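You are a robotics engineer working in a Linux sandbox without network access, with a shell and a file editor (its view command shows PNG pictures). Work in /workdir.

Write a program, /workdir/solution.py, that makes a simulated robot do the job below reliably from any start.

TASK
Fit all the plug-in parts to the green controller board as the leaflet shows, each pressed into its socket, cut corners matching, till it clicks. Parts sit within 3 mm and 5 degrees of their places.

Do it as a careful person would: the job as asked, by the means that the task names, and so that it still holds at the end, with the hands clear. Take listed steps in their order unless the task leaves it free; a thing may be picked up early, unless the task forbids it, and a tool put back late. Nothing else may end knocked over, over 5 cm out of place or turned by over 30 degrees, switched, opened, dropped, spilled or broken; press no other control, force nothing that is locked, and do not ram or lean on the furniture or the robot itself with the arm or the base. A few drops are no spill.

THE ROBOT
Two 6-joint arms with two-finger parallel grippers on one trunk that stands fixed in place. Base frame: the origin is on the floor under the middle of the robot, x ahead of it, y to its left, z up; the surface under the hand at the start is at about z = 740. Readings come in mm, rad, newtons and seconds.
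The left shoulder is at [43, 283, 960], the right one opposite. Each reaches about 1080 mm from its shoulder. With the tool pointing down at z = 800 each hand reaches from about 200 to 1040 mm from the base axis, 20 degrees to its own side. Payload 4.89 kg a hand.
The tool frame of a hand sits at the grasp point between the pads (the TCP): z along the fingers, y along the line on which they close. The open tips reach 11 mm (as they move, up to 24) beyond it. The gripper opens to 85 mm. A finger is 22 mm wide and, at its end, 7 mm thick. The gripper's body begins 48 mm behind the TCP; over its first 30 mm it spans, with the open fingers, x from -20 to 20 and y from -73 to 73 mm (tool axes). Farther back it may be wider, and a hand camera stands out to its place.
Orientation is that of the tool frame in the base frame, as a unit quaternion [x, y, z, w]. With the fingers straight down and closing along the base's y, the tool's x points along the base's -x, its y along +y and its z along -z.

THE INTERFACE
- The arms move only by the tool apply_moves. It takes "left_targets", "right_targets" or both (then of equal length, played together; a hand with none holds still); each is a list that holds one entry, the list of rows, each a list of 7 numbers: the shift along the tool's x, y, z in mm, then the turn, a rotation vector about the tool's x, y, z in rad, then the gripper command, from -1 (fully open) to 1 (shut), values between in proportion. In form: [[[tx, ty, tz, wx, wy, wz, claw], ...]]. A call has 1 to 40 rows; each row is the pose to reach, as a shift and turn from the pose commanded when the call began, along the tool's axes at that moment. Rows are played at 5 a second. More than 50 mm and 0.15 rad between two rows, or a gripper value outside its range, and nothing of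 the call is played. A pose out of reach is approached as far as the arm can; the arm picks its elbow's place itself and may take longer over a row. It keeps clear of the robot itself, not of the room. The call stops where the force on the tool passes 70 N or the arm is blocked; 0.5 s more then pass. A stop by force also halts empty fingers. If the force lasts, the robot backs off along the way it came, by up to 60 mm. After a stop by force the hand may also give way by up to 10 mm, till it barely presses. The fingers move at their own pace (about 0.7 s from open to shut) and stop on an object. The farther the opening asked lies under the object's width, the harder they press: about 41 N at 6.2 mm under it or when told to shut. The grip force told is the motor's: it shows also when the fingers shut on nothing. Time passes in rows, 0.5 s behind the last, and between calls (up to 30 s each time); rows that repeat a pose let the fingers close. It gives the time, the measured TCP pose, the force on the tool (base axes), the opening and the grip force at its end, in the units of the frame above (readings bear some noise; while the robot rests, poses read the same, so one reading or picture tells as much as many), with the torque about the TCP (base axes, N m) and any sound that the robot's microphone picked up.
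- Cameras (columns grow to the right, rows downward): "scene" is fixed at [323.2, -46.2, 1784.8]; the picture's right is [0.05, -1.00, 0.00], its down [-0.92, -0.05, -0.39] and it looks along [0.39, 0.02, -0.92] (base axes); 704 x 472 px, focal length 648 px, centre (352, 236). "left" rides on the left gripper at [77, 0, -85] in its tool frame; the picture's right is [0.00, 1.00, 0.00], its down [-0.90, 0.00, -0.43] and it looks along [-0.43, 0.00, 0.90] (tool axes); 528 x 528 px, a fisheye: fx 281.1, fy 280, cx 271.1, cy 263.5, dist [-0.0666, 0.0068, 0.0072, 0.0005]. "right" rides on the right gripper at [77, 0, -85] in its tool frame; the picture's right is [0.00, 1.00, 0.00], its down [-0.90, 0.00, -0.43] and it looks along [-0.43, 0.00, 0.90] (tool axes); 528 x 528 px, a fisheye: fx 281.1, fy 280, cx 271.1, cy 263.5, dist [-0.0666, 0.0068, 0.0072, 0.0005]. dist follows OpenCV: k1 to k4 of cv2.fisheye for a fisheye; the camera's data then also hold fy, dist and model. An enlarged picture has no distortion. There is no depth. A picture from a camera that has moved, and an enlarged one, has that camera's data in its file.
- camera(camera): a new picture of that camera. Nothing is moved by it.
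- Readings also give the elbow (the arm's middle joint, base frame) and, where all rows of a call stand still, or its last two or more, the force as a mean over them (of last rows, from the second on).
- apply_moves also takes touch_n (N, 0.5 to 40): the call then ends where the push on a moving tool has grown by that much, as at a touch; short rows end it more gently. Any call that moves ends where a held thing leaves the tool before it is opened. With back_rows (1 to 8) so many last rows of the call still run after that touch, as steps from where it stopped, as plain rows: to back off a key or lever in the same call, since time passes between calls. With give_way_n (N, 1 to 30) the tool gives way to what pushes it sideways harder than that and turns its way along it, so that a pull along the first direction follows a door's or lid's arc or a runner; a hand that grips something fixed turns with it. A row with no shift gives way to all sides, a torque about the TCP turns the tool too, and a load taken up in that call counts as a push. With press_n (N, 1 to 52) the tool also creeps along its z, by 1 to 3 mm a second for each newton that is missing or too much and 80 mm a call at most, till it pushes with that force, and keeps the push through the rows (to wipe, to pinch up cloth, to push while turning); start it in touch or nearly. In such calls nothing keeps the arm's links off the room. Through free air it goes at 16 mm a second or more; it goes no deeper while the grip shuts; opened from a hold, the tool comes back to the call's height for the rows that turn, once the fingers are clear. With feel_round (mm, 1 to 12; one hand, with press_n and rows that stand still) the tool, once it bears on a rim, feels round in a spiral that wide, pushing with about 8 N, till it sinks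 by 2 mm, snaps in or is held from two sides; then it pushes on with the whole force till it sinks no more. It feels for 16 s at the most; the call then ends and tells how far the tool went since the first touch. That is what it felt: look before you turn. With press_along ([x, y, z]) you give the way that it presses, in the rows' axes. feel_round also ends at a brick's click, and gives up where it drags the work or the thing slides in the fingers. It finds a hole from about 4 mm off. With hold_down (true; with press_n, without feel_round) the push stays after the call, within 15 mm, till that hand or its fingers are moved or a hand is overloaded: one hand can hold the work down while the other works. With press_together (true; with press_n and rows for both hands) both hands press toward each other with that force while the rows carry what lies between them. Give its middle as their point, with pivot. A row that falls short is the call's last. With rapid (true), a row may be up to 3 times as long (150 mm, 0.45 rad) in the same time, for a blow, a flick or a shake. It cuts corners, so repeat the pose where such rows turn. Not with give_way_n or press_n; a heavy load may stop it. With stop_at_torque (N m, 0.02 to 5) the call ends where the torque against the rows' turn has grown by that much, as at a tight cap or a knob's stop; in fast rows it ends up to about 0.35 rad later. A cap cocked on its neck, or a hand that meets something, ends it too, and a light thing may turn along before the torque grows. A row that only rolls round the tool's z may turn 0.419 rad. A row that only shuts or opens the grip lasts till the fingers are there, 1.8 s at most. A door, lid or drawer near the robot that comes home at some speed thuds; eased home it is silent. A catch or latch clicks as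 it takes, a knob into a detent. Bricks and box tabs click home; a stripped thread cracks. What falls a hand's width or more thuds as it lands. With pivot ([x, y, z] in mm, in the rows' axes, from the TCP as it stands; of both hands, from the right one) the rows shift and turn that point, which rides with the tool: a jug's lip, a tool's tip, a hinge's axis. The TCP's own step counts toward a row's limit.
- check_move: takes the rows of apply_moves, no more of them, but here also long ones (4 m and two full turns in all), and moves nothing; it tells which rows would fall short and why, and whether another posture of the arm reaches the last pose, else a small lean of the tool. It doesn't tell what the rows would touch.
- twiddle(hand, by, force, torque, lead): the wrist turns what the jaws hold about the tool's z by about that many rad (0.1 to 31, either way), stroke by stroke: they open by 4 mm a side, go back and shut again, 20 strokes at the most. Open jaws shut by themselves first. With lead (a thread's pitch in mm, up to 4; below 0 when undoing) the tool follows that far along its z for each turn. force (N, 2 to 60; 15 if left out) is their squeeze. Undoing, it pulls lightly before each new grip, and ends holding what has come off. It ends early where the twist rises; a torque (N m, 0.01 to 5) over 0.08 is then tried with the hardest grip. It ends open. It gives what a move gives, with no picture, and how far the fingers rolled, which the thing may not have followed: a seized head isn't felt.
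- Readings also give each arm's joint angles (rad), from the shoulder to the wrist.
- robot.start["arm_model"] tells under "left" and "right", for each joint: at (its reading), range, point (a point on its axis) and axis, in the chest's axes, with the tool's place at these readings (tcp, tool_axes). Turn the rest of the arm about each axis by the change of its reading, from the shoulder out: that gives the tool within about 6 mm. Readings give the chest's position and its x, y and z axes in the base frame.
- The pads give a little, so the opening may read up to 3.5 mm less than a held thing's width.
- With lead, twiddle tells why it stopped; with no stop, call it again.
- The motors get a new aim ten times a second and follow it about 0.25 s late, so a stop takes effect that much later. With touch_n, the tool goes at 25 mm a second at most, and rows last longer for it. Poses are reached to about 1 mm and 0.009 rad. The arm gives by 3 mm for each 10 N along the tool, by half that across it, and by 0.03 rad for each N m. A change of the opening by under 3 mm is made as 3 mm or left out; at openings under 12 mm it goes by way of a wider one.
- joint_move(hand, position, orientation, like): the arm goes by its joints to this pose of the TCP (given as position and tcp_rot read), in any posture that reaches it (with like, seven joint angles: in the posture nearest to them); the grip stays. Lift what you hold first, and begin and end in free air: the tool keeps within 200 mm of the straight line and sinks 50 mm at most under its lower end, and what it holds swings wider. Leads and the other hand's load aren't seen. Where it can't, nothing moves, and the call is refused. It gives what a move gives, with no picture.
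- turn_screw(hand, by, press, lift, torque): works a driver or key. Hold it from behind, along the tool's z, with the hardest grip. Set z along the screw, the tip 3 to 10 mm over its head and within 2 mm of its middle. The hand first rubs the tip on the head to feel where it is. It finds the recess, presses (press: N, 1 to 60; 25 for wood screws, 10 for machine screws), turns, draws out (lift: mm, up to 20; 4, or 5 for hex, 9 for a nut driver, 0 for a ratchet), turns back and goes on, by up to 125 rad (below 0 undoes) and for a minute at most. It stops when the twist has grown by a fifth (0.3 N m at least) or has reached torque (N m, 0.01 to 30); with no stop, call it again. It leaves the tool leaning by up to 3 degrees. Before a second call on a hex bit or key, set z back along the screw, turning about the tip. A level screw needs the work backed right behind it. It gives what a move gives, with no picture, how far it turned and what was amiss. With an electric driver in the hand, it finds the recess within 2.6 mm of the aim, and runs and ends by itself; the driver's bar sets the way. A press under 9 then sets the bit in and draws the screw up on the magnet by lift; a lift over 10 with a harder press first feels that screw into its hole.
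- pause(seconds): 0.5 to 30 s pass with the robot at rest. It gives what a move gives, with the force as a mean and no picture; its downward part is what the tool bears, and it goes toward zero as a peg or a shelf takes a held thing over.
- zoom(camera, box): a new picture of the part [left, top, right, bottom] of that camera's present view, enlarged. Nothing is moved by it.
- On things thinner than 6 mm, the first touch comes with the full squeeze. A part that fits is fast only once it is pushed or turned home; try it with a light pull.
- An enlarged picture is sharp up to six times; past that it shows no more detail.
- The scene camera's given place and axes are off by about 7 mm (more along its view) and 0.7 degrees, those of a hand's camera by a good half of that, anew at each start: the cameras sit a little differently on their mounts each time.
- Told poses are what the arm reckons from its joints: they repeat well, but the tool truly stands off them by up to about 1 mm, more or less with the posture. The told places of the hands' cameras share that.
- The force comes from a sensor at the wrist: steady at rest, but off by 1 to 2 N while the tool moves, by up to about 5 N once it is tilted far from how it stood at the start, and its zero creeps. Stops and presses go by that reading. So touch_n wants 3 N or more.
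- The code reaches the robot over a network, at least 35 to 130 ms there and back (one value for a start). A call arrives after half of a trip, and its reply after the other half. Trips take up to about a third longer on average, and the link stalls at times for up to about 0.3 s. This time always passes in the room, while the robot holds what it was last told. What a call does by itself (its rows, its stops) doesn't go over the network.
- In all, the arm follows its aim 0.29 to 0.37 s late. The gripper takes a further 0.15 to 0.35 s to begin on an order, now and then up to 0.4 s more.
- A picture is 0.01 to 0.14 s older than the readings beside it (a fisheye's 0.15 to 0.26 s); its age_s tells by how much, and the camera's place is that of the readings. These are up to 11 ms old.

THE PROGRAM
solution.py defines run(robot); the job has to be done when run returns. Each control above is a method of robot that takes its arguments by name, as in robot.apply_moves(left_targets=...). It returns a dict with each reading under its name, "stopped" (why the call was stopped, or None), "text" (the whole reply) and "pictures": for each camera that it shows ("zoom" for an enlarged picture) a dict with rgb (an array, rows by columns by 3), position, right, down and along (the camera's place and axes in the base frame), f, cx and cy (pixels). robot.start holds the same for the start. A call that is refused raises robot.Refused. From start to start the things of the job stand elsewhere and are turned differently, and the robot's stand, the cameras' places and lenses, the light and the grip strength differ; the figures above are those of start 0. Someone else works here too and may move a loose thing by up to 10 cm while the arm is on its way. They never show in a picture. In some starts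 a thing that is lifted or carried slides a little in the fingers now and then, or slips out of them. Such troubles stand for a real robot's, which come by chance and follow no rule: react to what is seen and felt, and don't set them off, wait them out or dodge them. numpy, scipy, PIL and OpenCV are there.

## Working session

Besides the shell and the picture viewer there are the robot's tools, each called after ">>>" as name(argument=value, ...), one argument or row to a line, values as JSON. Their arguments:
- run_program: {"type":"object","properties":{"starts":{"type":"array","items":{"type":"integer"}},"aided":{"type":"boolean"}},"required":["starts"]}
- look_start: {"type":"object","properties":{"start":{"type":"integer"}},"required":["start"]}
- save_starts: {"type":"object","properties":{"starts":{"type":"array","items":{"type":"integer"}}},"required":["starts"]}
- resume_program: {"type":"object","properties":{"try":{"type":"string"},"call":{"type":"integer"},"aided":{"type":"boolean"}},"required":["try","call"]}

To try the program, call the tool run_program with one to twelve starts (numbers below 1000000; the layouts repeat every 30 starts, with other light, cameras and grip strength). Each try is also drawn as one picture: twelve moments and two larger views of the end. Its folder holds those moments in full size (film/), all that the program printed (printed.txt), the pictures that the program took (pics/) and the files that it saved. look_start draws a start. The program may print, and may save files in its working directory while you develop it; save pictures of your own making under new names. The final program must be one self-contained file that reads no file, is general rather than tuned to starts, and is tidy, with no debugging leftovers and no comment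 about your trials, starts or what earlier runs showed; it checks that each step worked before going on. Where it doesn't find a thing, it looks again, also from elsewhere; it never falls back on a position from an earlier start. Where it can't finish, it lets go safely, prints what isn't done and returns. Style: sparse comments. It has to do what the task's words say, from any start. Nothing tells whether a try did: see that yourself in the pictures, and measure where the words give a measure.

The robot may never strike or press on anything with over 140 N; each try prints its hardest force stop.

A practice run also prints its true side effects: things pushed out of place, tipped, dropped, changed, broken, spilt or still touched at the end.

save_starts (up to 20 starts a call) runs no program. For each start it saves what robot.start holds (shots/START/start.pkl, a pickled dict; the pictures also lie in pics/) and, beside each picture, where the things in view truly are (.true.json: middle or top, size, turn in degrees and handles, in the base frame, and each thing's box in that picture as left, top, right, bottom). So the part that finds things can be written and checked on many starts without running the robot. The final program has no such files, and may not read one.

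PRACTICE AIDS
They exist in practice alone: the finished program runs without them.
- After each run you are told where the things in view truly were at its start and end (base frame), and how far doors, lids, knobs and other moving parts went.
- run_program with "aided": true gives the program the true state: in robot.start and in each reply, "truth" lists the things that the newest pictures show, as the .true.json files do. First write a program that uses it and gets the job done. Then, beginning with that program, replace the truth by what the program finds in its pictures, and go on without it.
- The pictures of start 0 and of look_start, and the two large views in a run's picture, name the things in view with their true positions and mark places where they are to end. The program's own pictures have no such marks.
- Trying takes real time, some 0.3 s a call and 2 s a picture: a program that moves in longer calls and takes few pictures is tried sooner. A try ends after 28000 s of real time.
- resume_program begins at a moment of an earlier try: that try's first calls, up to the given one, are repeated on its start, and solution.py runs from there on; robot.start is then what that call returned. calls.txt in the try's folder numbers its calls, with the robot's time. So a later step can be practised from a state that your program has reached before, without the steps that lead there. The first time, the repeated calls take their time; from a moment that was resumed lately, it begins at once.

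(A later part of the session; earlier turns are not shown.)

```bash
cd /workdir && cat src/e_arm.py src/f_board.py src/g_scene.py
```

```text
DOWN = np.diag([-1.0, 1.0, -1.0])
LENS = np.array([77.0, 0.0, -85.0])
OPEN = 85.2


def attitude(yaw, tilt=(0, 0, 0)):
    return rot(tilt) @ rot(EZ * yaw) @ DOWN


def yaw_and_tilt(R):
    lean = swing(-EZ, R[:, 2])
    turn = lean.T @ R @ DOWN
    return np.arctan2(turn[1, 0], turn[0, 0]), rotvec(lean)


def tip_reach(opening):
    """How far the fingertips reach beyond the TCP."""
    return np.interp(opening, [17, 30, 42, 55, 70, OPEN], [24, 23.3, 22, 20, 16.3, 11])


def fingers(opening):
    tip, y = tip_reach(opening), opening / 2
    solids = []
    for side in (-1, 1):
        solids += [box(22, 7, tip - 6, tip, (0, side * (y + 3.5))), box(22, 13, tip - 38, tip - 6, (0, side * (y + 6.5))),
                   np.vstack([box(30, 22, tip - 42, tip - 38, (0, side * (y + 11))),
                              box(40, 33, tip - 56, tip - 43, (0, side * (y + 16.5))),
                              box(40, 50, -80, -55, (0, side * 45))])]
    return solids


def gripper(opening):
    return fingers(opening) + [box(40, 146, -100, -48), cylinder(42, -200, -90), box(82, 46, -120, -81, (61, 0)),
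                               box(30, 36, -125, -81, (-40, 0))]


class Camera:
    """A hand camera: its lens, how it truly sits on its mount, and its colour cast."""

    def __init__(self, picture):
        self.f = np.array([picture['f'], picture['fy']])
        self.centre, self.dist = np.array([picture['cx'], picture['cy']]), picture['dist']
        self.size = len(picture['rgb'])
        self.axes = np.array([picture['right'], picture['down'], picture['along']]).T
        self.mount = Pose(np.eye(3), np.zeros(3))
        self.cast = np.zeros(2)

    def box(self, ray, spread):
        """The square of the fisheye picture that lies within an angle of a ray, given in the camera's axes."""
        off = angle(unit(ray), EZ)
        middle = self.centre + self.f * unit(ray[:2]) * off * (1 + self.dist @ off ** np.array([2, 4, 6, 8]))
        half = np.clip(self.f[0] * spread, self.size / 12, self.size * 0.43)
        middle = middle.clip(half, self.size - half)
        return [int(v) for v in (*(middle - half), *(middle + half))]


class Hand:
    def __init__(self, robot, side):
        self.robot, self.side = robot, side
        self.opening, self.board, self.clicks = OPEN, None, 0
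        self.read(robot.start)
        self.camera = Camera(robot.start['pictures'][side])
        self.camera_axes = self.pose.R.T @ self.camera.axes
        model = robot.start['arm_model'][side]
        base, shoulder, elbow, outer, inner = np.array(model['point'])[[0, 1, 3, 4, 5]]
        across, bend = np.array(model['axis'])[[1, 5]]
        wrist = inner + bend * ((model['tcp'] - inner) @ bend)
        self.base = base + robot.start['chest position']
        self.upper = np.linalg.norm(np.cross(elbow - shoulder, across))
        self.fore = np.linalg.norm(np.cross(outer - elbow, across))
        self.offset, self.neck = (wrist - base) @ across, np.linalg.norm(wrist - inner)
        self.length = np.linalg.norm(model['tcp'] - wrist)
        self.roll_limit = model['range'][-1][1] - 0.08

    def read(self, reply):
        self.reply = reply
        self.clicks += 'snap' in str(reply.get('heard'))
        self.pose = Pose(Rotation.from_quat(reply[self.side + '_tcp_rot']).as_matrix(), reply[self.side + '_position'])
        self.width, self.force = reply[self.side + '_grip_width'], np.array(reply[self.side + '_wrist_force'])

    def posture(self, poses):
        """For tool poses: which are in reach, the wrist's roll, and points along the arm's outer links."""
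        R, p = np.array([q.R for q in poses]), np.array([q.p for q in poses])
        wrist = p - self.length * R[..., 2]
        r = wrist - self.base
        heading = np.arctan2(r[:, 1], r[:, 0]) - np.arcsin((self.offset / np.hypot(r[:, 0], r[:, 1])).clip(-1, 1))
        ahead = np.c_[np.cos(heading), np.sin(heading), 0 * heading]
        across = np.cross(EZ, ahead)
        bend = unit(np.cross(R[..., 2], across))
        inner = wrist - self.neck * bend
        outer = inner - self.offset * across
        span = np.linalg.norm(outer - self.base, axis=1)
        rise = np.arctan2((outer - self.base)[:, 2], ((outer - self.base) * ahead).sum(1))
        rise += np.arccos(((span ** 2 + self.upper ** 2 - self.fore ** 2) / (2 * span * self.upper)).clip(-1, 1))
        elbow = self.base + self.upper * (ahead * np.cos(rise)[:, None] + EZ * np.sin(rise)[:, None])
        roll = np.arctan2(-(bend * R[..., 1]).sum(1), -(bend * R[..., 0]).sum(1))
        fine = ((span > 230) & (span < self.upper + self.fore - 15) & (np.abs(roll) < self.roll_limit)
                & (np.abs((R[..., 2] * across).sum(1)) < 0.88))
        links = [wrist, inner, outer] + [outer + (elbow - outer) * k for k in (0.2, 0.4, 0.6, 0.8, 1.0)]
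        return fine, roll, np.stack(links, 1)

    def between(self, a, b, step=45.0):
        """Poses along the straight way from a to b, turning the way round that the wrist can."""
        (yaw_a, tilt_a), (yaw_b, tilt_b) = yaw_and_tilt(a.R), yaw_and_tilt(b.R)
        roll_a, roll_b = self.posture([a, b])[1]
        yaw_b += 2 * np.pi * np.round((roll_b - roll_a - yaw_b + yaw_a) / (2 * np.pi))
        turn = np.hypot(yaw_b - yaw_a, np.linalg.norm(tilt_b - tilt_a))
        n = int(max(np.linalg.norm(b.p - a.p) / step, turn / 0.135)) + 1
        return [Pose(attitude(yaw_a + (yaw_b - yaw_a) * k, tilt_a + (tilt_b - tilt_a) * k), a.p + (b.p - a.p) * k)
                for k in np.arange(1, n + 1) / n]

    def rows(self, poses):
        here, claw = self.pose.inv(), float(np.clip(1 - 2 * self.opening / OPEN, -1, 1))
        rows = [[*map(float, (here * q).p), *map(float, rotvec((here * q).R)), claw] for q in poses]
        return {self.side + '_targets': [rows]}

    def play(self, poses, **options):
        """Goes through the poses, less than half a turn in a call; returns why it stopped early, or None."""
        while poses:
            n = next((k for k, q in enumerate(poses) if k == 38 or np.trace(self.pose.R.T @ q.R) < -0.7), len(poses))
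            now, poses = poses[:n], poses[n:]
            try:
                self.read(self.robot.apply_moves(**self.rows(now + now[-1:] * (2 * bool(poses))), **options))
            except self.robot.Refused as refusal:
                return str(refusal)
            if self.reply['stopped']:
                return self.reply['stopped']
        return None

    def follow(self, corners, step=45.0):
        legs = zip([self.pose] + corners, corners)
        return self.play([q for a, b in legs for q in self.between(a, b, step) + [b, b]])

    def feel(self, corners, beyond, force=4.0):
        """Follows the corners and goes on past the last until it touches, slowly at the end; tells how far it is short."""
        goal = corners[-1]
        way = unit(goal.p - ([self.pose] + corners)[-2].p)
        corners = [self.pose, *corners[:-1], goal.moved(-5 * way)]
        poses = [q for a, b in zip(corners, corners[1:]) for q in self.between(a, b, 5)]
        poses += [goal.moved(way * k) for k in (-3.5, *np.arange(-2, beyond + 0.1))]
        touched = self.play(poses + poses[-1:], touch_n=force) is not None
        return touched, (goal.p - self.pose.p) @ way

    def press(self, forces, rows=6, **options):
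        """Pushes down with growing forces until something clicks, then takes the push off again."""
        free, clicks = self.force, self.clicks
        for force in forces:
            aside = (self.force - free) * [0.15, 0.15, 0]
            self.play([self.pose.moved(aside)] * rows, press_n=force, press_along=(-self.pose.R[2]).tolist(), **options)
            if self.clicks > clicks:
                break
        for _ in range(5):
            excess = self.force - free
            if np.linalg.norm(excess) < 3.5:
                break
            self.play([self.pose.moved(excess * [0.15, 0.15, 0.3])] * 3)

    def grip(self, opening):
        self.opening = opening
        return self.play([self.pose] * 2)

    def view(self, point, radius):
        ray = self.camera_axes.T @ (self.pose.inv()(point) - LENS)
        box = self.camera.box(ray, np.arctan(radius / np.linalg.norm(ray)))
        picture = self.robot.zoom(camera=self.side, box=box)['pictures']['zoom']
        return View(picture, self.camera, [planes_of(self.pose(solid)) for solid in fingers(self.width)])


RIM_HEIGHT = 27.5
BLACK_SOCKETS = ('TIMER', 'F1', 'F2')
RAILS = [outline(14, 150) + (x, -2) for x in (-130, 130)]


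def cream_rims(filled=()):
    return [KINDS[name].rim + (x, y) for label, name, x, y in PLAN if label not in (*BLACK_SOCKETS, *filled)]


def detail(image):
    return (image - cv2.GaussianBlur(image, (0, 0), 4)).clip(-0.3, 0.3)


def match_board(view, around, reach, turns, step=1.0, filled=()):
    """Where near a pose the board's rails and empty sockets show best in a view: (score, pose)."""
    grid = plane_grid(around, 160 + reach, 160 + reach, step)
    shown = view.shows(grid.reshape(-1, 3)).reshape(grid.shape[:2])
    image = detail(view.patch(grid, step)[..., 0]) * shown
    best, n = (-np.inf, around), round(160 / step)
    for turn in turns:
        def corners(ring):
            return [(((ring @ rot(EZ * turn)[:2, :2].T)[:, ::-1] / step + n) * 16).astype(int)]

        pattern = np.zeros((2 * n + 1, 2 * n + 1), np.uint8)
        for rim in cream_rims(filled):
            cv2.polylines(pattern, corners(rim - unit(rim - rim.mean(0)) * 1.4), True, 255, 1, cv2.LINE_AA, 4)
        for rail in RAILS:
            cv2.fillPoly(pattern, corners(rail), 90, cv2.LINE_AA, 4)
        pattern = detail(cv2.GaussianBlur(pattern.astype('f') / 255, (0, 0), 0.7))
        _, score, _, (j, i) = cv2.minMaxLoc(cv2.matchTemplate(image, pattern / np.abs(pattern).sum(), cv2.TM_CCORR))
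        if score > best[0]:
            best = score, around * level([i * step - reach, j * step - reach, 0], turn)
    return best


def track_board(view, board, filled, screens=(), turn_slack=0.004):
    """Moves the board's pose onto its bright outlines in a view; also tells what share of them is matched."""
    rings = [along_ring(rail, -5.5, 4) for rail in RAILS] + [along_ring(rim, 0, 1.5) for rim in cream_rims(filled)]
    points, tangents = map(np.vstack, zip(*rings))
    seen = view.shows(board(points), 12) & ~hidden(board(points), view.eye, screens)
    if seen.sum() < 15:
        return board, 0.0
    start = board
    for reach in (3, 2, 1.2, 0.8):
        P = board(points[seen])
        across, offset, contrast = view.find_edges(P, tangents[seen] @ board.R.T, reach, sign=-1)
        middle = P.mean(0)
        J = np.c_[across[:, :2], np.cross(P - middle, across)[:, 2]]
        pull = np.r_[(start(board.inv()(middle)) - middle)[:2], rotvec(start.R @ board.R.T)[2]]
        x = robust_step(J, offset, 1.0 * (contrast > 0.06), reach / 4, np.array([1.5, 1.5, turn_slack]) ** -2, pull)
        board = level(middle + [x[0], x[1], 0], x[2]) * level(-middle) * board
    return board, np.mean((np.abs(offset - J @ x) < 0.5) & (contrast > 0.06))


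def calibrate(camera, views, board, height_slack):
    """Fits the camera's mount and the board's pose to the sockets' rims in several views."""
    points, tangents = map(np.vstack, zip(*(along_ring(rim, 0, 2.5) for rim in cream_rims())))
    height = board.p[2]
    found = [match_board(view, board, 16, rad([-2, -1, 0, 1, 2]))[1] for view in views]
    board = Pose(found[0].R, np.mean([f.p for f in found], 0))
    shifts = np.array([f.p - board.p for f in found])
    prior = np.r_[[4.0] * 3, [0.007] * 3, 100, 100, height_slack, 1, [0.4] * shifts.size] ** -2
    for reach in (2.5, 1.8, 1.2, 0.8, 0.8):
        blocks = []
        for k, view in enumerate(views):
            P = board(points) + shifts[k]
            across, offset, contrast = view.find_edges(P, tangents @ board.R.T, reach, sign=-1)
            J = np.zeros((len(P), len(prior)))
            J[:, :3], J[:, 3:6] = -across @ view.pose.R, -np.cross(P - view.eye, across) @ view.pose.R
            J[:, 6:9], J[:, 9], J[:, 10 + 3 * k:13 + 3 * k] = across, np.cross(P - board.p, across)[:, 2], across
            blocks.append(np.c_[J, np.where(contrast > 0.1, offset, 9)][view.shows(P)])
        A = np.vstack(blocks)
        pull = -np.r_[camera.mount.p, rotvec(camera.mount.R), 0, 0, board.p[2] - height, 0, shifts.ravel()]
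        x = robust_step(A[:, :-1], A[:, -1], 8.0 * (A[:, -1] < 9), reach / 5, prior, pull)
        camera.mount = camera.mount * Pose(rot(x[3:6]), x[:3])
        board, shifts = Pose(rot(EZ * x[9]) @ board.R, board.p + x[6:9]), shifts + x[10:].reshape(-1, 3)
    return board, np.mean(np.abs(A[:, -1]) < 0.4) > 0.5 and np.abs(shifts).max() < 2.5


CORNER, CELLS = np.array([100, -900]), (1200, 1800)
POCKET_WIDTHS = {-1: ((27, 19, 19), (30, 19, 27), (19, 23, 27)), 1: ((19, 44, 19), (19, 19, 27), (30, 27, 34))}
TRAY, POCKET, WALL = 6.5, 12.0, 3000.0


def cells(points):
    index = np.rint(points[..., :2] - CORNER).astype(int)
    return index[..., 0].clip(0, CELLS[0] - 1), index[..., 1].clip(0, CELLS[1] - 1)


def paint(image, points, value):
    cv2.fillConvexPoly(image, cv2.convexHull(np.stack(cells(points)[::-1], 1).astype(np.int32)), value)


def widen(image, by):
    return cv2.dilate(image, np.ones((2 * by + 1,) * 2, np.uint8))


def ground_grid(z, step):
    x, y = np.meshgrid(np.arange(0, CELLS[0], step) + CORNER[0], np.arange(0, CELLS[1], step) + CORNER[1], indexing='ij')
    return np.stack(np.broadcast_arrays(x, y, z), -1).astype('f')


def colour_cast(views):
    """How far a camera's colours are off, judged by the table."""
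    seen = np.vstack([chroma(view.log[::8, ::8]).reshape(-1, 3) for view in views])[:, :2]
    return np.median(seen[seen[:, 1] - seen[:, 0] > 0.25], 0) - (-0.30, 0.19)


def bare_table(views, z):
    """Where any view shows the table's own colour."""
    grid = ground_grid(z, 2)
    bare = np.zeros(grid.shape[:2], bool)
    for view in views:
        colours = chroma(view.log) - [*view.camera.cast, 0]
        blue = likeness(colours, 'table') > 0.5
        if blue.sum() > 2000:
            blue &= colours[..., 2] > np.median(colours[blue, 2]) - 0.7
            bare |= (view.sample(grid, blue.astype('f')) > 0.7) & view.frames(grid)
    labels, _ = ndimage.label(bare)
    bare &= np.bincount(labels.ravel())[labels] > 300
    return cv2.resize(bare.astype(np.uint8), CELLS[::-1], interpolation=cv2.INTER_NEAREST)


class Part:
    def __init__(self, kind, pose):
        self.kind, self.pose = kind, pose
        self.socket = None
        self.examined = self.clicked = False

    @property
    def upright(self):
        return self.pose.R[2, 2] > np.cos(rad(14))


class Scene:
    """The bench as a map of heights, with the parts on it."""

    def __init__(self, views, board):
        self.board, self.table = board, board.p[2] - RIM_HEIGHT
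        self.parts, self.false_finds = [], []
        self.bare = bare_table(views, self.table)
        rows, columns = np.flatnonzero(self.bare.sum(1) > 100), np.flatnonzero(self.bare.sum(0) > 150)
        self.front, self.back, self.right = rows[0], rows[-1], columns[0]
        self.taken = 1 - self.bare
        self.taken[:self.front + 8] = self.taken[self.back - 5:] = self.taken[:, :self.right + 8] = 0
        paint(self.taken, board(box(284, 162, 0, 0, (0, -2))), 0)
        self.low = np.zeros(CELLS, 'f')
        for side in (-1, 1):
            self.add_tray(side)
        self.add_board()
        self.tall = self.furniture()

    def add_tray(self, side):
        around, best = self.board * level([side * 250, 0, 0]), (0.5, None)
        for turn in rad(np.arange(-40, 40, 1.0)):
            frame = around * level([0, 0, 0], turn)
            image = self.taken[cells(plane_grid(frame, 200, 200, 2))].astype('f')
            pattern = np.pad(np.ones((79, 74), 'f'), 4, constant_values=-1) / (79 * 74)
            _, score, _, (j, i) = cv2.minMaxLoc(cv2.matchTemplate(image, pattern, cv2.TM_CCORR))
            best = max(best, (score, frame * level([2 * i - 114, 2 * j - 119, 0])), key=lambda b: b[0])
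        tray = best[1]
        if tray is not None:
            paint(self.taken, tray(box(170, 160, 0, 0)), 0)
            paint(self.low, tray(box(158, 148, 0, 0)), TRAY)
            for y, widths in zip((48, 0, -48), POCKET_WIDTHS[side]):
                for x, width in zip((-50, 0, 50), widths):
                    paint(self.low, tray(box(width, 18, 0, 0, (x, y))), POCKET)

    def add_board(self):
        paint(self.low, self.board(box(275, 151, 0, 0, (0, -2))), RIM_HEIGHT - 3.5)
        paint(self.low, self.board(box(242, 151, 0, 0, (0, -2))), RIM_HEIGHT - 6)
        paint(self.low, self.board(box(26, 12, 0, 0, (-74, -48))), RIM_HEIGHT + 8)
        for _, name, x, y in PLAN:
            paint(self.low, self.board(stack((KINDS[name].rim, 0), at=(x, y))), RIM_HEIGHT)

    def furniture(self):
        """Walls, the leaflet that leans back, and whatever else is large: a low box with a card behind it."""
        large = cv2.morphologyEx(self.taken, cv2.MORPH_OPEN, np.ones((47, 47), np.uint8))
        large = self.taken & widen(large, 12)
        self.taken[widen(large, 4) > 0] = 0
        behind = cells(self.board(np.array([0, 260.0, 0])))
        labels, _ = ndimage.label(large[:behind[0] + 30])
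        leaflet = (labels == max(labels[behind], 0.5)).any(0)
        depth = np.cumsum(np.maximum.accumulate(large, 0), 0, dtype='f')
        tall = np.where(leaflet, 8 + 1.9 * depth, np.maximum(100, 1.9 * depth - 150)).clip(0, 290) * large
        tall = tall.astype('f')
        tall[:-25, ~leaflet] = np.maximum(tall[:-25], tall[25:].clip(0, 100))[:, ~leaflet]
        tall[self.back - 50:] = tall[:, :self.right] = WALL
        return tall

    def heights(self, without=None):
        """The height of what stands on each square millimetre; leads and other small things count as low obstacles."""
        clutter = cv2.morphologyEx(self.taken, cv2.MORPH_OPEN, np.ones((3, 3), np.uint8)) * np.float32(18)
        height = np.maximum(np.maximum(self.low, clutter), widen(self.tall, 5)) + np.float32(self.table)
        for part in self.parts:
            if part is not without:
                points = part.pose(part.kind.skin)
                np.maximum.at(height, cells(points), points[:, 2])
        return widen(height, 2)

    def floors(self, centre):
        """The heights at which the lowest point of a part may lie round a place."""
        i, j = cells(centre)
        near = self.low[max(i - 28, 0):i + 28, max(j - 28, 0):j + 28]
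        highest = near.max() + (25 if near.max() > POCKET and any(p.socket for p in self.parts) else 0)
        return self.table + np.linspace(near.min(), highest, int(np.ceil((highest - near.min()) / 4.5)) + 1)

    def places_with(self, colour, views):
        """Places off the furniture where a colour shows, the plainest first."""
        grid = ground_grid(self.table + 11 + self.low[::3, ::3], 3)
        total, count = np.zeros((2, *grid.shape[:2]), 'f')
        for view in views:
            framed = view.frames(grid)
            total += view.sample(grid, likeness(chroma(view.log) - [*view.camera.cast, 0], colour)) * framed
            count += framed
        share = total / np.maximum(count, 1) * (widen(self.tall, 4)[::3, ::3] == 0)
        share[:self.front // 3] = 0
        if colour in ('grey', 'black', 'green'):
            share[widen(self.low, 7)[::3, ::3] > (POCKET if colour == 'green' else 0)] = 0
        share = cv2.GaussianBlur(share, (0, 0), 1.6)
        peaks = (share > 0.22) & (share == widen(share, 5))
        return list(grid[peaks][np.argsort(-share[peaks])])

    def places_on_fixtures(self):
        """A raster over the trays and the board, where colour alone doesn't give a part away."""
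        grid = ground_grid(self.table + 11 + self.low[::20, ::20], 20)
        return list(grid[widen(self.low, 12)[::20, ::20] > 0])

    def vacant(self, point, room=12):
        return all(np.linalg.norm((point - part.pose.p)[:2]) > room for part in self.parts)

    def identify(self, kinds, centre, views):
        """The best fit of any of the kinds near a place, or None."""
        for _ in range(2):
            sightings = sightings_of(views, centre)
            if not sightings:
                return None
            fit = max((best_fit(kind, sightings, self.floors(centre), False) for kind in kinds), key=lambda f: f.score)
            if np.abs(fit.pose.p - centre)[:2].max() < 10 or fit.quality < 0.3:
                break
            centre = fit.pose.p
        return fit

    def lacking(self, kind):
        return sum(name == kind.name for _, name, _, _ in PLAN) - sum(part.kind is kind for part in self.parts)

    def buried(self, fit):
        points = fit.pose(fit.kind.skin)
        return np.mean(points[:, 2] < self.table + self.low[cells(points)] - 4) > 0.2

    def adopt(self, fits, least):
        for fit in sorted(filter(None, fits), key=lambda f: -f.quality):
            doubted = any(kind is fit.kind and np.linalg.norm(place - fit.pose.p) < 10 for kind, place in self.false_finds)
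            if fit.quality > least + 0.3 * doubted and self.lacking(fit.kind) and self.vacant(fit.pose.p) and not self.buried(fit):
                self.parts.append(Part(fit.kind, fit.pose))
                cv2.circle(self.taken, tuple(map(int, cells(fit.pose.p)[::-1])), int(fit.kind.radius) + 8, 0, -1)

    def find_parts(self, views, on_board=False):
        """Adds the parts that the views show and the map lacks."""
        fits = []
        for colours in ('blue',), ('red',), ('orange',), ('yellow',), ('green',), ('grey', 'white'), ('black',):
            kinds = [kind for kind in KINDS.values() if kind.colour in colours]
            if any(map(self.lacking, kinds)):
                for place in self.places_with(colours[0], views)[:24]:
                    if self.vacant(place, 14) and (on_board or self.low[cells(place)] <= POCKET):
                        fits.append(self.identify(kinds, place, views))
                self.adopt(fits, 0.8)
        kinds = [kind for kind in KINDS.values() if self.lacking(kind) and kind.colour in ('grey', 'white', 'black', 'green')]
        rough = []
        for place in self.places_on_fixtures() if kinds else ():
            if self.vacant(place, 8) and (on_board or self.low[cells(place)] <= POCKET):
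                sightings = sightings_of(views, place, 2)
                rough += [(*guesses(kind, sightings, self.floors(place)[::2], True, 1)[0], kind) for kind in kinds if sightings]
        rough.sort(key=lambda r: -r[0])
        for kind in kinds:
            places = [pose.p for _, pose, which in rough if which is kind and self.vacant(pose.p)]
            fits += [self.identify([kind], place, views) for place in places[:5]]
        self.adopt(fits, 0.5)
```

```bash
cd /workdir && cat src/h_plan.py
```

```text
PARK = {'left': Pose(DOWN, (330, 470, 1090)), 'right': Pose(DOWN, (300, -330, 1090))}
STEEPEST = rad(58)
LINK_RADII = np.array([62, 66, 74, 62, 58, 58, 62, 80])
BALL = unit(np.array([(x, y, z) for x in (-1, 0, 1) for y in (-1, 0, 1) for z in (-1, 0, 1) if x or y or z], float))


def surface(vertices, step):
    points = []
    for a, b, c in vertices[ConvexHull(vertices).simplices]:
        n = int(max(np.linalg.norm(a - b), np.linalg.norm(b - c), np.linalg.norm(c - a)) / step) + 1
        points += [a + ((b - a) * i + (c - a) * j) / n for i in range(n + 1) for j in range(n + 1 - i)]
    points = np.array(points)
    return np.vstack([vertices, points[np.unique((points / step).round(), axis=0, return_index=True)[1]]])


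@cache
def gripper_points(opening):
    """Points on the gripper at a whole-numbered opening, and the room that each needs below it."""
    points = np.vstack([surface(solid, 4 if solid[:, 2].max() > 0 else 11) for solid in gripper(opening)]).astype('f')
    return points, np.where(points[:, 2] > tip_reach(opening) - 39, 1.2, 6).astype('f')


@cache
def chords(kind, axis):
    """Points across one of a part's axes, and where the part begins and ends along that axis at each."""
    along = np.eye(3)[axis]
    points = plane_grid(Pose(swing(EZ, along), np.zeros(3)), 21, 21, 0.75).reshape(-1, 3)
    begin, end = np.full(len(points), np.inf), np.full(len(points), -np.inf)
    for planes in kind.hulls:
        rate = np.where(np.abs(planes[:, axis]) < 1e-4, 1e-9, planes[:, axis])
        t = -(points @ planes[:, :3].T + planes[:, 3]) / rate
        enter, leave = t[:, rate < 0].max(1), t[:, rate > 0].min(1)
        begin = np.where(enter < leave, np.minimum(begin, enter), begin)
        end = np.where(enter < leave, np.maximum(end, leave), end)
    hit = begin < end
    return points[hit], begin[hit], end[hit]


class Grasp:
    """The tool's pose in a part's frame, the width that the fingers close on, and how firm that hold is."""

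    def __init__(self, R, tip, width, span, firmness):
        self.pose = Pose(R, tip - R[:, 2] * tip_reach(width))
        self.width, self.span, self.firmness = width, span, firmness

    def shifted(self, pose):
        grasp = copy(self)
        grasp.pose = pose
        return grasp


@cache
def grasps(kind, axis, turn, side):
    """The holds that close along an axis and come from turn degrees round it; side puts the camera left or right."""
    points, begin, end = chords(kind, axis)
    closing = np.eye(3)[axis]
    approach = rot(closing * rad(turn)) @ (EY if axis == 2 else -EZ)
    across = np.cross(closing, approach)
    R = np.c_[across * side, closing * side, approach]
    found = []
    for shift in np.arange(-12, 13, 2.0):
        for depth in np.arange(-9, 15, 0.75):
            inset = np.minimum(11 - np.abs(points @ across - shift), depth - points @ approach)
            sure, maybe = inset > 0.8, inset > -1.2
            if sure.sum() < 30:
                continue
            low, high = begin[sure].min(), end[sure].max()
            if high - low < end[maybe].max() - begin[maybe].min() - 0.3:
                continue
            small, large = sorted((points[sure & (begin < low + 0.2)], points[sure & (end > high - 0.2)]), key=len)
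            if len(large) < 10 or np.linalg.norm(small.mean(0) - large.mean(0)) > 3.5:
                continue
            narrow, wide = np.sqrt(12 * np.linalg.eigvalsh(np.cov(large.T))[1:].clip(0))
            firmness = min(wide, 14) + min(narrow, 8) + min(sure.sum() / 70, 5) - np.abs(shift) / 6 - 5 * (len(small) < 25)
            tip = across * shift + approach * depth + closing * (low + high) / 2
            if wide > 4.5:
                found.append(Grasp(R, tip, high - low, 2 * np.abs(kind.corners[:, axis] - tip[axis]).max(), firmness))
    return sorted(found, key=lambda g: -g.firmness)


def fitting_grasp(kind, side):
    """From above, across the part's depth, just clear of the socket or of the part's own little board."""
    width = np.ptp(kind.solids[-1][1][:, 1])
    return Grasp(np.c_[-EX * side, EY * side, -EZ], EZ * max(kind.shoulder + 2.5, kind.foot[2] + 11), width, width + 1, 20)


def way_out(pose):
    """As nearly upward as the tool can go without a finger meeting what is between them."""
    return unit(EZ - pose.R[:, 1] * pose.R[2, 1])


def leaning(R):
    return angle(R[:, 2], -EZ)


class Room:
    """Answers where a hand has room, with one of the parts, if any, taken out of the map."""

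    def __init__(self, scene, without=None):
        self.scene, self.height = scene, scene.heights(without)
        self.roomy = np.maximum(widen(self.height, 8) + 8, np.float32(scene.table + 38))
        self.passable = np.maximum(widen(self.height, 4) + 4, np.float32(scene.table + 30))

    def admits(self, pose, opening, height=None, load=None):
        points, room = gripper_points(round(opening))
        if load is not None:
            points, room = np.vstack([points, load]), np.r_[room, np.zeros(len(load))]
        height = self.height if height is None else height
        for some in slice(None, None, 16), slice(None):
            placed = pose(points[some])
            if (placed[:, 2] - room[some] < height[cells(placed)]).any():
                return False
        return True

    def sees(self, eye, point):
        ray = point + np.outer(np.arange(20, 150, 4), unit(eye - point))
        return bool((ray[:, 2] > self.height[cells(ray)]).all())

    def arm_clear(self, hand, poses):
        fine, roll, links = hand.posture(poses)
        points = links[:, :, None] + LINK_RADII[:, None, None] * BALL
        parked = PARK[hand.other.side]
        others = np.vstack([hand.other.posture([parked])[2][0], parked(np.outer([0, -100], EZ))])
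        ours = np.vstack([links.reshape(-1, 3), *(q(np.outer([0, -100], EZ)) for q in poses)])
        return bool(fine.all() and (np.abs(np.diff(roll)) < 1).all() and (points[..., 2] > self.height[cells(points)]).all()
                    and np.linalg.norm(ours[:, None] - others, axis=2).min() > 175)

    def hover(self, pose, opening, load=None, least=30):
        """The lowest pose above a pose from which the hand may travel, or None."""
        for rise in range(least, 200, 10):
            above = pose.moved(way_out(pose) * min(rise, 25) + EZ * max(rise - 25, 0))
            if self.admits(above, opening, self.roomy, load):
                return above
        return None

    def route(self, hand, start, goal, opening, load=None):
        """Corners of a free way between two poses, or None."""
        if not self.arm_clear(hand, [goal]):
            return None
        for pull in 0, 0.5, 1:
            for rise in 0, 40, 100, 180, 280:
                top = max(start.p[2], goal.p[2]) if pull or rise else 0
                top = min(top + rise, max(top, 1090))
                a, b = (q.moved(EZ * max(top - q.p[2], 0)) for q in (start, goal))
                middle = (a.p + b.p) / 2
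                middle[:2] += pull * (np.array([500, 0.4 * hand.base[1]]) - middle[:2])
                corners = [a, Pose(a.R, middle), Pose(b.R, middle), b, goal] if pull else [a, b, goal]
                corners = [q for p, q in zip([start] + corners, corners) if np.abs(p.p - q.p).max() + np.abs(p.R - q.R).max() > 1e-6]
                poses = [q for p, n in zip([start] + corners, corners) for q in hand.between(p, n, 16)]
                if not poses or (self.arm_clear(hand, poses) and all(self.admits(q, opening, self.passable, load) for q in poses)):
                    return corners
        return None

    def vantage(self, hand, point, direction, distance):
        """A route to a pose from which the hand's camera sees a point from a direction, or None."""
        yaw = yaw_and_tilt(hand.pose.R)[0]
        for farther in 1, 1.35, 1.9:
            for turn in rad([0, 45, -45, 90, -90, 135, -135, 180]):
                R = attitude(yaw + turn)
                sight = R @ unit(EZ - 0.06 * EX)
                R = rot(unit(np.cross(sight, -direction)) * max(angle(sight, -direction) - rad(20), 0)) @ R
                goal = Pose(R, point + direction * distance * farther - R @ LENS)
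                if leaning(R) < STEEPEST and self.admits(goal, hand.opening, self.roomy) and self.sees(goal(LENS), point):
                    corners = self.route(hand, hand.pose, goal, hand.opening)
                    if corners is not None:
                        return corners
        return None

    def spots(self, near):
        """Free places on the table to stand a part on, those nearest to a point first."""
        scene = self.scene
        free = (self.height[::4, ::4] < scene.table + 1) & (widen(scene.tall, 110)[::4, ::4] == 0)
        free[:(scene.front + 50) // 4] = False
        room = ndimage.distance_transform_edt(free) * 4
        places = ground_grid(scene.table, 4).astype(float)
        cost = np.linalg.norm(places - near, axis=2) + 5 * (55 - room).clip(0)
        cost[(room < 28) | (np.abs(places[..., 1] - scene.board.p[1]) > 380)] = np.inf
        while np.isfinite(cost.min()):
            spot = places.reshape(-1, 3)[cost.argmin()]
            cost[np.linalg.norm(places - spot, axis=2) < 40] = np.inf
            yield spot

    def landing(self, hand, start, kind, grasp, up, skip=0):
        """Where a held part can be put down with its direction up on top: (the part's pose, the route), or None."""
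        homeward = unit(np.array([-0.6, np.sign(hand.base[1]), 0]))
        raised = sorted(rotations([up], 24), key=lambda R: -np.trace(start.R.T @ R @ grasp.pose.R) - 4 * homeward @ R[:, 2])
        load = grasp.pose.inv()(kind.corners)
        near = self.scene.board.p + [-150, np.clip(start.p[1] - self.scene.board.p[1], -90, 90), 0]
        for spot in islice(self.spots(near), skip, skip + 8):
            for R in raised:
                rest = Pose(R, spot - EZ * (kind.corners @ R[2]).min())
                tool = rest * grasp.pose
                if self.arm_clear(hand, [tool]) and self.admits(tool.moved(EZ * 1.2), grasp.span + 10):
                    above = self.hover(tool, grasp.span + 10, load, 20)
                    corners = above and self.route(hand, start, above, grasp.width, load)
                    if corners is not None:
                        return rest, corners
        return None

    def way_to(self, hand, plan):
        """The route to the pose from which a hand carries out a plan, or None if any of it has no room."""
        tool, kind = plan.tool, plan.part.kind
        steps = [tool.moved(way_out(tool) * k) for k in (0, 8, 16)]
        if not (self.arm_clear(hand, [tool]) and all(self.admits(q, plan.opening) for q in steps)):
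            return None
        above = self.hover(tool, plan.opening, plan.grasp.pose.inv()(kind.corners))
        if above is None or (plan.up is not None and not self.landing(hand, above, kind, plan.grasp, plan.up)):
            return None
        return self.route(hand, hand.pose, above, plan.opening)


class Plan:
    """How a part is taken; up is the part's direction that is to end on top, or None if it goes to its socket."""

    def __init__(self, part, grasp, opening, up=None, tilt=np.eye(3)):
        self.part, self.grasp, self.opening, self.up, self.tilt = part, grasp, opening, up, tilt

    @property
    def tool(self):
        return Pose(self.tilt @ self.part.pose.R, self.part.pose.p) * self.grasp.pose


def clears_table(kind, grasp, up):
    points, room = gripper_points(round(grasp.span + 10))
    return (points @ (up @ grasp.pose.R) - room).min() + grasp.pose.p @ up > (kind.corners @ up).min() + 0.3


def holds(room, part, ups, levelled):
    """Plans, the best first, for taking a part so that it can be put down with one of the ups on top."""
    kind, found = part.kind, []
    for axis in range(3):
        closing = part.pose.R[:, axis]
        slope = abs(closing[2])
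        if slope > 0.65 or (levelled and slope < 0.1):
            continue
        tilt = swing(closing, unit(closing * [1, 1, 1 - levelled]))
        for turn, side in ((turn, side) for turn in range(0, 360, 5 if len(ups) == 1 else 10) for side in (1, -1)):
            approach = rot(np.eye(3)[axis] * rad(turn)) @ (EY if axis == 2 else -EZ)
            lean = angle(tilt @ part.pose.R @ approach, -EZ)
            up = min(ups, key=lambda u: angle(approach, -u) + 3 * abs(u[axis]))
            if lean > STEEPEST or angle(approach, -up) > STEEPEST or abs(up[axis]) > 0.25:
                continue
            plans = (Plan(part, grasp, grasp.span + gap + 20 * levelled * slope, up, tilt)
                     for grasp in grasps(kind, axis, turn, side) if clears_table(kind, grasp, up) for gap in (10, 5))
            for plan in plans:
                if room.admits(plan.tool, plan.opening) and room.admits(plan.tool, plan.grasp.width + 3):
                    tight = plan.opening < plan.grasp.span + 6
                    found.append((plan.grasp.firmness - 3 * tight - 8 * max(lean, angle(approach, -up)), plan))
                    break
    return [plan for _, plan in sorted(found, key=lambda f: -f[0])]


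def choices(room, part, skip):
    """Groups of plans for a part: fit it, stand it up, move it into the open, or squeeze it level to move it."""
    if part.upright and skip % 4 < 3:
        fitting = [fitting_grasp(part.kind, side) for side in (1, -1)]
        yield [Plan(part, grasp, grasp.span + gap) for gap in (11, 5) for grasp in fitting[::1 - skip % 2 * 2]]
    if part.upright or skip % 3 < 2:
        yield holds(room, part, [EZ], False)
    yield holds(room, part, part.kind.rests[:4], False)
    yield holds(room, part, part.kind.rests[:4], True)
```

```bash
cd /workdir && cat src/i_job.py
```

```text
SWEEP_ROWS = (510, 470), (610, 650), (720, 830)
SWEEP_COLUMNS = {'left': ((80, 80), (250, 260), (400, 440)), 'right': ((-80, -80), (-210, -260), (-330, -440))}
BENCH_MIDDLE = np.array([600.0, 0.0, 740.0])
SEATED = 6.3
PUSHES = 20, 30, 40, 47, 52


class Mishap(Exception):
    """A step didn't work out."""


class Job:
    def __init__(self, robot):
        self.hands = left, right = Hand(robot, 'left'), Hand(robot, 'right')
        left.other, right.other = right, left
        self.hand = self.scene = None
        self.part = self.grasp = self.lost_at = None
        self.slid = False
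        self.setbacks = self.board_doubts = 0

    @property
    def fitted(self):
        return {part.socket[0]: part for part in self.scene.parts if part.socket} if self.scene else {}

    @property
    def load(self):
        return self.grasp and self.grasp.pose.inv()(self.part.kind.corners)

    def room(self):
        return Room(self.scene, self.part)

    # Moving

    def move(self, corners, step=45.0):
        if corners is None:
            raise Mishap('no free way for the arm')
        for tolerance in 2, 5:
            stopped = self.hand.follow(corners, step)
            if stopped:
                raise Mishap(stopped)
            if not corners or np.linalg.norm(self.hand.pose.p - corners[-1].p) < tolerance:
                return
            corners = corners[-1:]
        raise Mishap('the arm fell short')

    def reach(self, goal):
        self.move(self.room().route(self.hand, self.hand.pose, goal, self.hand.width, self.load))

    def rise(self):
        hand = self.hand
        above = self.room().hover(hand.pose, hand.width, self.load, 0) or hand.pose.moved(EZ * 100)
        height = above.p[2] - hand.pose.p[2]
        if height > 0:
            self.move([hand.pose.moved(way_out(hand.pose) * min(height, 25)), above][:1 + (height > 26)], 12)

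    def park(self):
        hand, goal = self.hand, PARK[self.hand.side]
        corners = self.room().route(hand, hand.pose, goal, hand.width) if self.scene else [goal]
        self.move([hand.pose.moved(EZ * max(goal.p[2] - hand.pose.p[2], 0)), goal] if corners is None else corners)

    def use(self, hand):
        if self.hand not in (None, hand):
            self.park()
        self.hand = hand

    def look(self, point, direction, distance, radius):
        """A view of a point from about that direction, in a list that is empty if the hand can't get there."""
        room = self.room()
        for steeper in 0, 0.5, 2:
            corners = room.vantage(self.hand, point, unit(direction + EZ * steeper), distance)
            if corners is not None:
                self.move(corners)
                return [self.hand.view(point, radius)]
        return []

    # Getting to know the bench

    def sweep(self, hand):
        """Views of a hand's half of the bench from a safe height, and one view of the bench's middle."""
        self.use(hand)
        self.park()
        close, wide, middle = [], [], None
        for row, (x, look_x) in enumerate(SWEEP_ROWS):
            for y, look_y in SWEEP_COLUMNS[hand.side][::1 if row == 1 else -1]:
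                self.move([Pose(DOWN, (x, y, 1080))])
                target = np.array([look_x, look_y, BENCH_MIDDLE[2]])
                close.append(hand.view(target, 190))
                if row == 1 and abs(y) < 100:
                    middle = hand.view(BENCH_MIDDLE, 300)
                elif row != 1 and abs(y) > 300:
                    wide.append(hand.view(target + [-30, np.sign(y) * 120, 0], 330))
        hand.camera.cast = colour_cast(close)
        return close, wide, middle

    def table_height(self):
        hand, scene = self.hand, self.scene
        spot = next(self.room().spots(scene.board.p - EX * 150))
        goal = Pose(DOWN, spot + EZ * tip_reach(20))
        hand.opening = 20
        self.reach(goal.moved(EZ * 60))
        hand.feel([goal.moved(EZ * 8), goal.moved(EZ * 3)], 14)
        height = hand.pose.p[2] - tip_reach(hand.width)
        self.rise()
        return height

    def calibrate(self, hand):
        """Learns how the hand's camera sits and where the board is for this hand; returns the views taken."""
        self.use(hand)
        board, views = self.scene.board, []
        board = board.moved(EZ * (self.table_height() + RIM_HEIGHT - board.p[2]))
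        hand.opening = OPEN
        for angles in ((0, 10), (80, -12), (-80, 25), (0, -15)), ((40, 20), (-40, -10), (0, 0)):
            for yaw, lean in rad(angles):
                R = rot(EZ * yaw) @ rot(-EY * lean) @ DOWN
                goal = Pose(R, board.p - R @ (LENS + rot(-EY * rad(10)) @ EZ * 290))
                corners = self.room().route(hand, hand.pose, goal, OPEN)
                if corners is not None:
                    self.move(corners)
                    views.append(hand.view(board.p, 150))
            if len(views) > 2:
                hand.board, good = calibrate(hand.camera, views, board, 0.15)
                if good:
                    return views
        raise Mishap("the board's sockets can't be made out")

    def survey(self):
        """Maps the bench, the board and the parts, keeping only what is known to be fitted."""
        fitted = self.fitted
        sweeps = {hand: self.sweep(hand) for hand in sorted(self.hands, key=lambda h: h is not self.hand)}
        close, wide = ([view for sweep in sweeps.values() for view in sweep[k]] for k in (0, 1))
        middles = [sweep[2] for sweep in sweeps.values()]
        if all(hand.board for hand in self.hands):
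            for hand, (_, _, middle) in sweeps.items():
                rough = match_board(middle, hand.board, 120, rad(np.arange(-45, 46, 1.5)), 2.0, fitted)[1]
                hand.board = track_board(middle, rough, fitted, turn_slack=0.03)[0]
        else:
            around = level(BENCH_MIDDLE + EZ * RIM_HEIGHT)
            found = [match_board(view, around, 200, rad(np.arange(0, 360, 3)), 2.0) for view in middles]
            self.scene = Scene(close + wide + middles, max(found, key=lambda f: f[0])[1])
            for hand in list(sweeps)[::-1]:
                close += self.calibrate(hand)
        left, right = (hand.board for hand in self.hands)
        self.scene = Scene(close[:18] + wide + middles, Pose(left.R, (left.p + right.p) / 2))
        for part in fitted.values():
            part.pose = seat(self.scene.board, part.socket)
            self.scene.parts.append(part)
        self.scene.find_parts(close, on_board=self.setbacks > 0)

    def forget(self, part, place):
        self.scene.parts.remove(part)
        self.part, self.grasp, self.lost_at = None, None, place

    def search_round(self):
        place, self.lost_at = np.r_[self.lost_at[:2], self.scene.table + 10], None
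        views = [view for side in ((-0.25, 0.3, 1), (0.1, 0, 1), (-0.25, -0.3, 1)) for view in self.look(place, np.array(side), 300, 170)]
        self.scene.find_parts(views, on_board=True)

    def examine(self, part):
        """Takes a close look at a part from two sides, to know its pose and the side of its cut corners."""
        top = part.pose.R[:, 2] * [1, 1, 0]
        if np.linalg.norm(top) > 0.5:
            side, slant = unit(np.cross(EZ, top)), EZ - 0.3 * unit(top)
        else:
            side, slant = part.pose.R[:, 0] * 1.5, EZ
        views = [view for k in (0.5, -0.5) for view in self.look(part.pose.p, slant + k * side, 170, 55)]
        if len(views) < 2:
            views += self.look(part.pose.p, EZ - 0.5 * EX, 200, 55)
        sightings = sightings_of(views, part.pose.p)
        fit = sightings and best_fit(part.kind, sightings, self.scene.floors(part.pose.p), True)
        if not fit or fit.quality < 0.6 or self.scene.buried(fit):
            self.scene.false_finds.append((part.kind, part.pose.p))
            self.forget(part, part.pose.p)
            raise Mishap(f'the {part.kind.name} is not where it was seen')
        part.pose, part.examined = key_side(fit, sightings, part.pose), True

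    # Handling a part

    def plan(self, part):
        """The hand, the plan and the route for the next thing to do with a part."""
        room = self.room()
        hands = sorted(self.hands, key=lambda h: abs(h.base[1] - part.pose.p[1]) - 300 * (h is self.hand))
        for plans in choices(room, part, self.setbacks):
            first = 0 if not plans or plans[0].up is None else self.setbacks * (len(plans) // 7 + 1) % len(plans)
            for hand in hands:
                for plan in plans[first:] + plans[:first]:
                    corners = room.way_to(hand, plan)
                    if corners is not None:
                        return hand, plan, corners
        raise Mishap(f'no room to take the {part.kind.name}')

    def last_look(self, plan):
        """Makes sure from just above that the part is still there, and aims at it."""
        hand, part = self.hand, plan.part
        if self.room().sees(hand.pose(LENS), part.pose.p):
            sightings = [Sighting(hand.view(part.pose.p, 45), part.pose.p)]
            fit = Fit(part.kind, part.pose, sightings, (2, 2, 0.15, 0.01, 0.01, 0.06))
            if fit.edge_share < 0.4 - 0.05 * self.setbacks or np.linalg.norm(fit.pose.p - part.pose.p) > 4:
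                raise Mishap(f'the {part.kind.name} is not as expected')
            part.pose = fit.pose

    def take(self, plan, corners):
        hand, part = self.hand, plan.part
        hand.grip(plan.opening)
        self.move(corners)
        self.last_look(plan)
        tool = plan.tool
        entry = tool.moved(way_out(tool) * 22)
        self.move([Pose(tool.R, [*entry.p[:2], hand.pose.p[2]])])
        touched, short = hand.feel([entry, tool], 0)
        if touched and short > 2.5:
            raise Mishap('the fingers met something')
        if touched:
            hand.play([hand.pose.moved(way_out(tool) * 1.5)] * 2)
        part.examined = False
        hand.grip(0)
        if not -3.6 < hand.width - plan.grasp.width < 2:
            hand.grip(plan.opening)
            raise Mishap(f"the fingers didn't close on the {part.kind.name} as meant")
        held = hand.pose.inv() * Pose(plan.tilt @ part.pose.R, part.pose.p)
        expected = plan.grasp.pose.inv()
        held = Pose(expected.R, [held.p[0], expected.p[1], held.p[2]])
        self.grasp, self.slid = plan.grasp.shifted(held.inv()), False
        self.rise()

    def holding(self):
        return self.hand.width > 4

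    def check_hold(self, view=None):
        """Finds how the part sits between the fingers; tells whether it has shifted."""
        hand, before = self.hand, self.grasp.pose.inv()
        if not self.holding():
            raise Mishap(f'the {self.part.kind.name} has slipped out')
        held = fit_in_hand(self.part.kind, hand.pose, before, view or hand.view(hand.pose(before.p), 45))
        if held is not before:
            self.grasp, self.slid = self.grasp.shifted(held.inv()), True
        return held is not before

    def release(self, gap):
        self.hand.grip(self.grasp.span + gap)
        self.part.pose, self.grasp = self.hand.pose * self.grasp.pose.inv(), None
        self.rise()

    def put_down(self, up):
        """Puts the held part on a free place of the table, if it can with its direction up on top."""
        hand, part, room = self.hand, self.part, self.room()
        rest = None
        for _ in range(4):
            if not self.check_hold() and rest:
                break
            on_top = self.grasp.pose.R @ hand.pose.R[2]
            ups = [up, *sorted(part.kind.rests, key=lambda u: -u @ on_top)[:3], on_top]
            landings = (room.landing(hand, hand.pose, part.kind, self.grasp, u, self.setbacks) for u in ups)
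            rest, corners = next(filter(None, landings), (None, None))
            self.move(corners)
        tool = rest * self.grasp.pose
        self.move([Pose(tool.R, [*tool.p[:2], hand.pose.p[2]])])
        touched, short = hand.feel([tool], 4, 3.5)
        if short > 5:
            self.rise()
            raise Mishap('the place for the part is not free')
        self.release(10)
        part.pose, part.examined = rest, touched and abs(short) < 2.5 and not self.slid

    # Fitting a part

    def line_up(self, socket):
        """Brings the held part over its socket and returns the tool's pose with the part's foot at the rim."""
        hand, part, room = self.hand, self.part, self.room()

        def at_rim():
            return seat(hand.board, socket).moved(EZ * SEATED) * self.grasp.pose

        self.reach(room.hover(at_rim(), self.grasp.width, self.load))
        view = hand.view(seat(hand.board, socket).p, 70)
        self.check_hold(view)
        poses = [(other.kind, other.pose) for other in self.fitted.values()] + [(part.kind, hand.pose * self.grasp.pose.inv())]
        board, share = track_board(view, hand.board, self.fitted, [planes_of(pose(kind.corners)) for kind, pose in poses])
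        if share > 0.5:
            hand.board = board
        elif self.board_doubts == 0:
            self.board_doubts = 1
            raise Mishap('the board is not as expected')
        tool = at_rim()
        if leaning(tool.R) > rad(12) or not room.admits(tool.moved(-EZ * (SEATED - 1.5)), self.grasp.width + 5):
            raise Mishap(f'the {part.kind.name} has shifted in the fingers')
        self.move([Pose(tool.R, [*tool.p[:2], hand.pose.p[2]])])
        return tool

    def enter(self, socket, spread):
        """Lowers the plug, feels for the hole and pushes; tells whether the plug has gone in."""
        hand, clicks = self.hand, self.hand.clicks
        tool = self.line_up(socket)
        _, short = hand.feel([tool], SEATED)
        if -3.2 < short < 5 and hand.clicks == clicks:
            hand.press([12], 2, feel_round=spread)
        # The black sockets' contacts grip right below the rim, the others only near the bottom.
        if hand.clicks == clicks and tool.p[2] - hand.pose.p[2] > (-0.3 if socket[0] in BLACK_SOCKETS else 3.2):
            hand.press(PUSHES, hold_down=True)
        if hand.clicks > clicks and socket[0] in BLACK_SOCKETS:
            hand.press([25, 38], hold_down=True)
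        return hand.clicks > clicks or tool.p[2] - hand.pose.p[2] > 3.2

    def fit(self, socket):
        part, clicks = self.part, self.hand.clicks
        for attempt in range(4):
            if attempt == 2 and part.kind.keyed:
                self.grasp = self.grasp.shifted(HALF_TURN * self.grasp.pose)
            if self.enter(socket, 3 + attempt % 2 * 2):
                break
            self.rise()
            if self.slid:
                raise Mishap(f'the {part.kind.name} has shifted in the fingers')
        else:
            raise Mishap(f"the {part.kind.name} doesn't go in")
        self.release(7)
        part.pose, part.clicked = seat(self.hand.board, socket), self.hand.clicks > clicks
        self.finish(socket)

    def press_on_top(self, socket):
        hand, part, clicks = self.hand, self.part, self.hand.clicks
        home = seat(hand.board, socket)
        top = home(np.array([-3.5 * (part.kind.name == 'timer'), 0, part.kind.solids[-1][1][:, 2].max()]))
        tool = Pose(home.R @ fitting_grasp(part.kind, np.sign(home.R[:, 1] @ hand.pose.R[:, 1]) or 1).pose.R, top + EZ * tip_reach(0))
        hand.grip(0)
        self.reach(tool.moved(EZ * 30))
        touched, short = hand.feel([tool.moved(EZ * 12), tool.moved(EZ * 5)], 8)
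        if touched and short < 2:
            hand.press(PUSHES, hold_down=True)
        part.clicked |= hand.clicks > clicks
        self.move([hand.pose.moved(EZ * 20)], 12)
        hand.grip(40)

    def finish(self, socket):
        """Presses a part that stands in its socket home, unless it has clicked, and looks whether it sits there."""
        part = self.part
        if not part.clicked:
            self.press_on_top(socket)
        home = seat(self.hand.board, socket)
        fit = Fit(part.kind, home, [Sighting(self.hand.view(home.p, 45), home.p)], (0.5, 0.5, 0.5, 0.02, 0.02, 0.02))
        if fit.edge_share < 0.35 or np.linalg.norm(fit.pose.p - home.p) > 2:
            self.examine(part)
            if np.linalg.norm(part.pose.p - home.p) > 2.5 or angle(part.pose.R[:, 2], EZ) > rad(5):
                part.clicked = False
                raise Mishap(f"the {part.kind.name} doesn't sit in its socket")
        if not part.clicked:
            print(f'{socket[0]}: it sits and was pressed with all the force, but no click was heard')
        part.pose, part.socket = home, socket

    # The job

    def advance(self, socket):
        """Does the next thing that brings a part into a socket."""
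        kind = KINDS[socket[1]]
        self.part = None
        if self.lost_at is not None:
            self.search_round()
        loose = [part for part in self.scene.parts if part.kind is kind and not part.socket]
        if not loose or self.board_doubts == 1:
            self.board_doubts *= 2
            self.survey()
            if not any(part.kind is kind and not part.socket for part in self.scene.parts):
                raise Mishap(f'no {kind.name} in sight')
            return
        loose.sort(key=lambda part: np.linalg.norm(part.pose.p - self.scene.board.p + EX * 150) - 300 * part.upright)
        part = self.part = loose[self.setbacks // 5 % len(loose)]
        if not part.examined:
            self.use(min(self.hands, key=lambda h: abs(h.base[1] - part.pose.p[1]) - 200 * (h is self.hand)))
            self.examine(part)
        offset = part.pose.p - seat(self.hand.board, socket).p
        if part.upright and np.linalg.norm(offset[:2]) < 2.5 and offset[2] < 5.5 and self.setbacks % 3 == 1:
            return self.finish(socket)
        hand, plan, corners = self.plan(part)
        self.use(hand)
        self.take(plan, corners)
        if plan.up is None:
            self.fit(socket)
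        else:
            self.put_down(plan.up)

    def recover(self):
        """Gets the hand empty and up into free air."""
        hand, part = self.hand, self.part
        if part:
            part.examined = False
        if self.grasp:
            hand.play([hand.pose] * 2)
            if not self.holding():
                self.forget(part, hand.pose.p)
        try:
            self.rise()
            if self.grasp:
                self.put_down(EZ)
        except Mishap as mishap:
            print('while recovering:', mishap)
            if self.grasp:
                self.let_go()

    def let_go(self):
        hand = self.hand
        if self.holding():
            hand.feel([hand.pose.moved(EZ * (self.scene.table - hand.pose(self.load)[:, 2].min()))], 3)
            hand.grip(hand.width + 12)
        self.forget(self.part, hand.pose.p)
        hand.follow([hand.pose.moved(EZ * 60)], 12)

    def fill(self, socket):
        self.setbacks = self.board_doubts = steps = 0
        while socket[0] not in self.fitted and self.setbacks < 12:
            try:
                self.advance(socket)
                steps += 1
                self.setbacks += steps > 3
            except Mishap as mishap:
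                print(f'{socket[0]}: {mishap}')
                self.setbacks, steps = self.setbacks + 1, max(steps - 1, 0)
                self.recover()

    def run(self):
        for hand in self.hands:
            self.hand = hand
            self.park()
        self.survey()
        for socket in PLAN * 2:
            self.fill(socket)
        self.part = None
        self.park()


def seat(board, socket):
    """The pose of a part that is fitted to a socket."""
    _, name, x, y = socket
    return board * level(np.array([x, y, -SEATED]) - KINDS[name].foot)


def run(robot):
    job = Job(robot)
    try:
        job.run()
    except Mishap as mishap:
        print('Giving up:', mishap)
    missing = [label for label, _, _, _ in PLAN if label not in job.fitted]
    print('Not done: ' + ', '.join(missing) if missing else 'All parts are fitted.')
```

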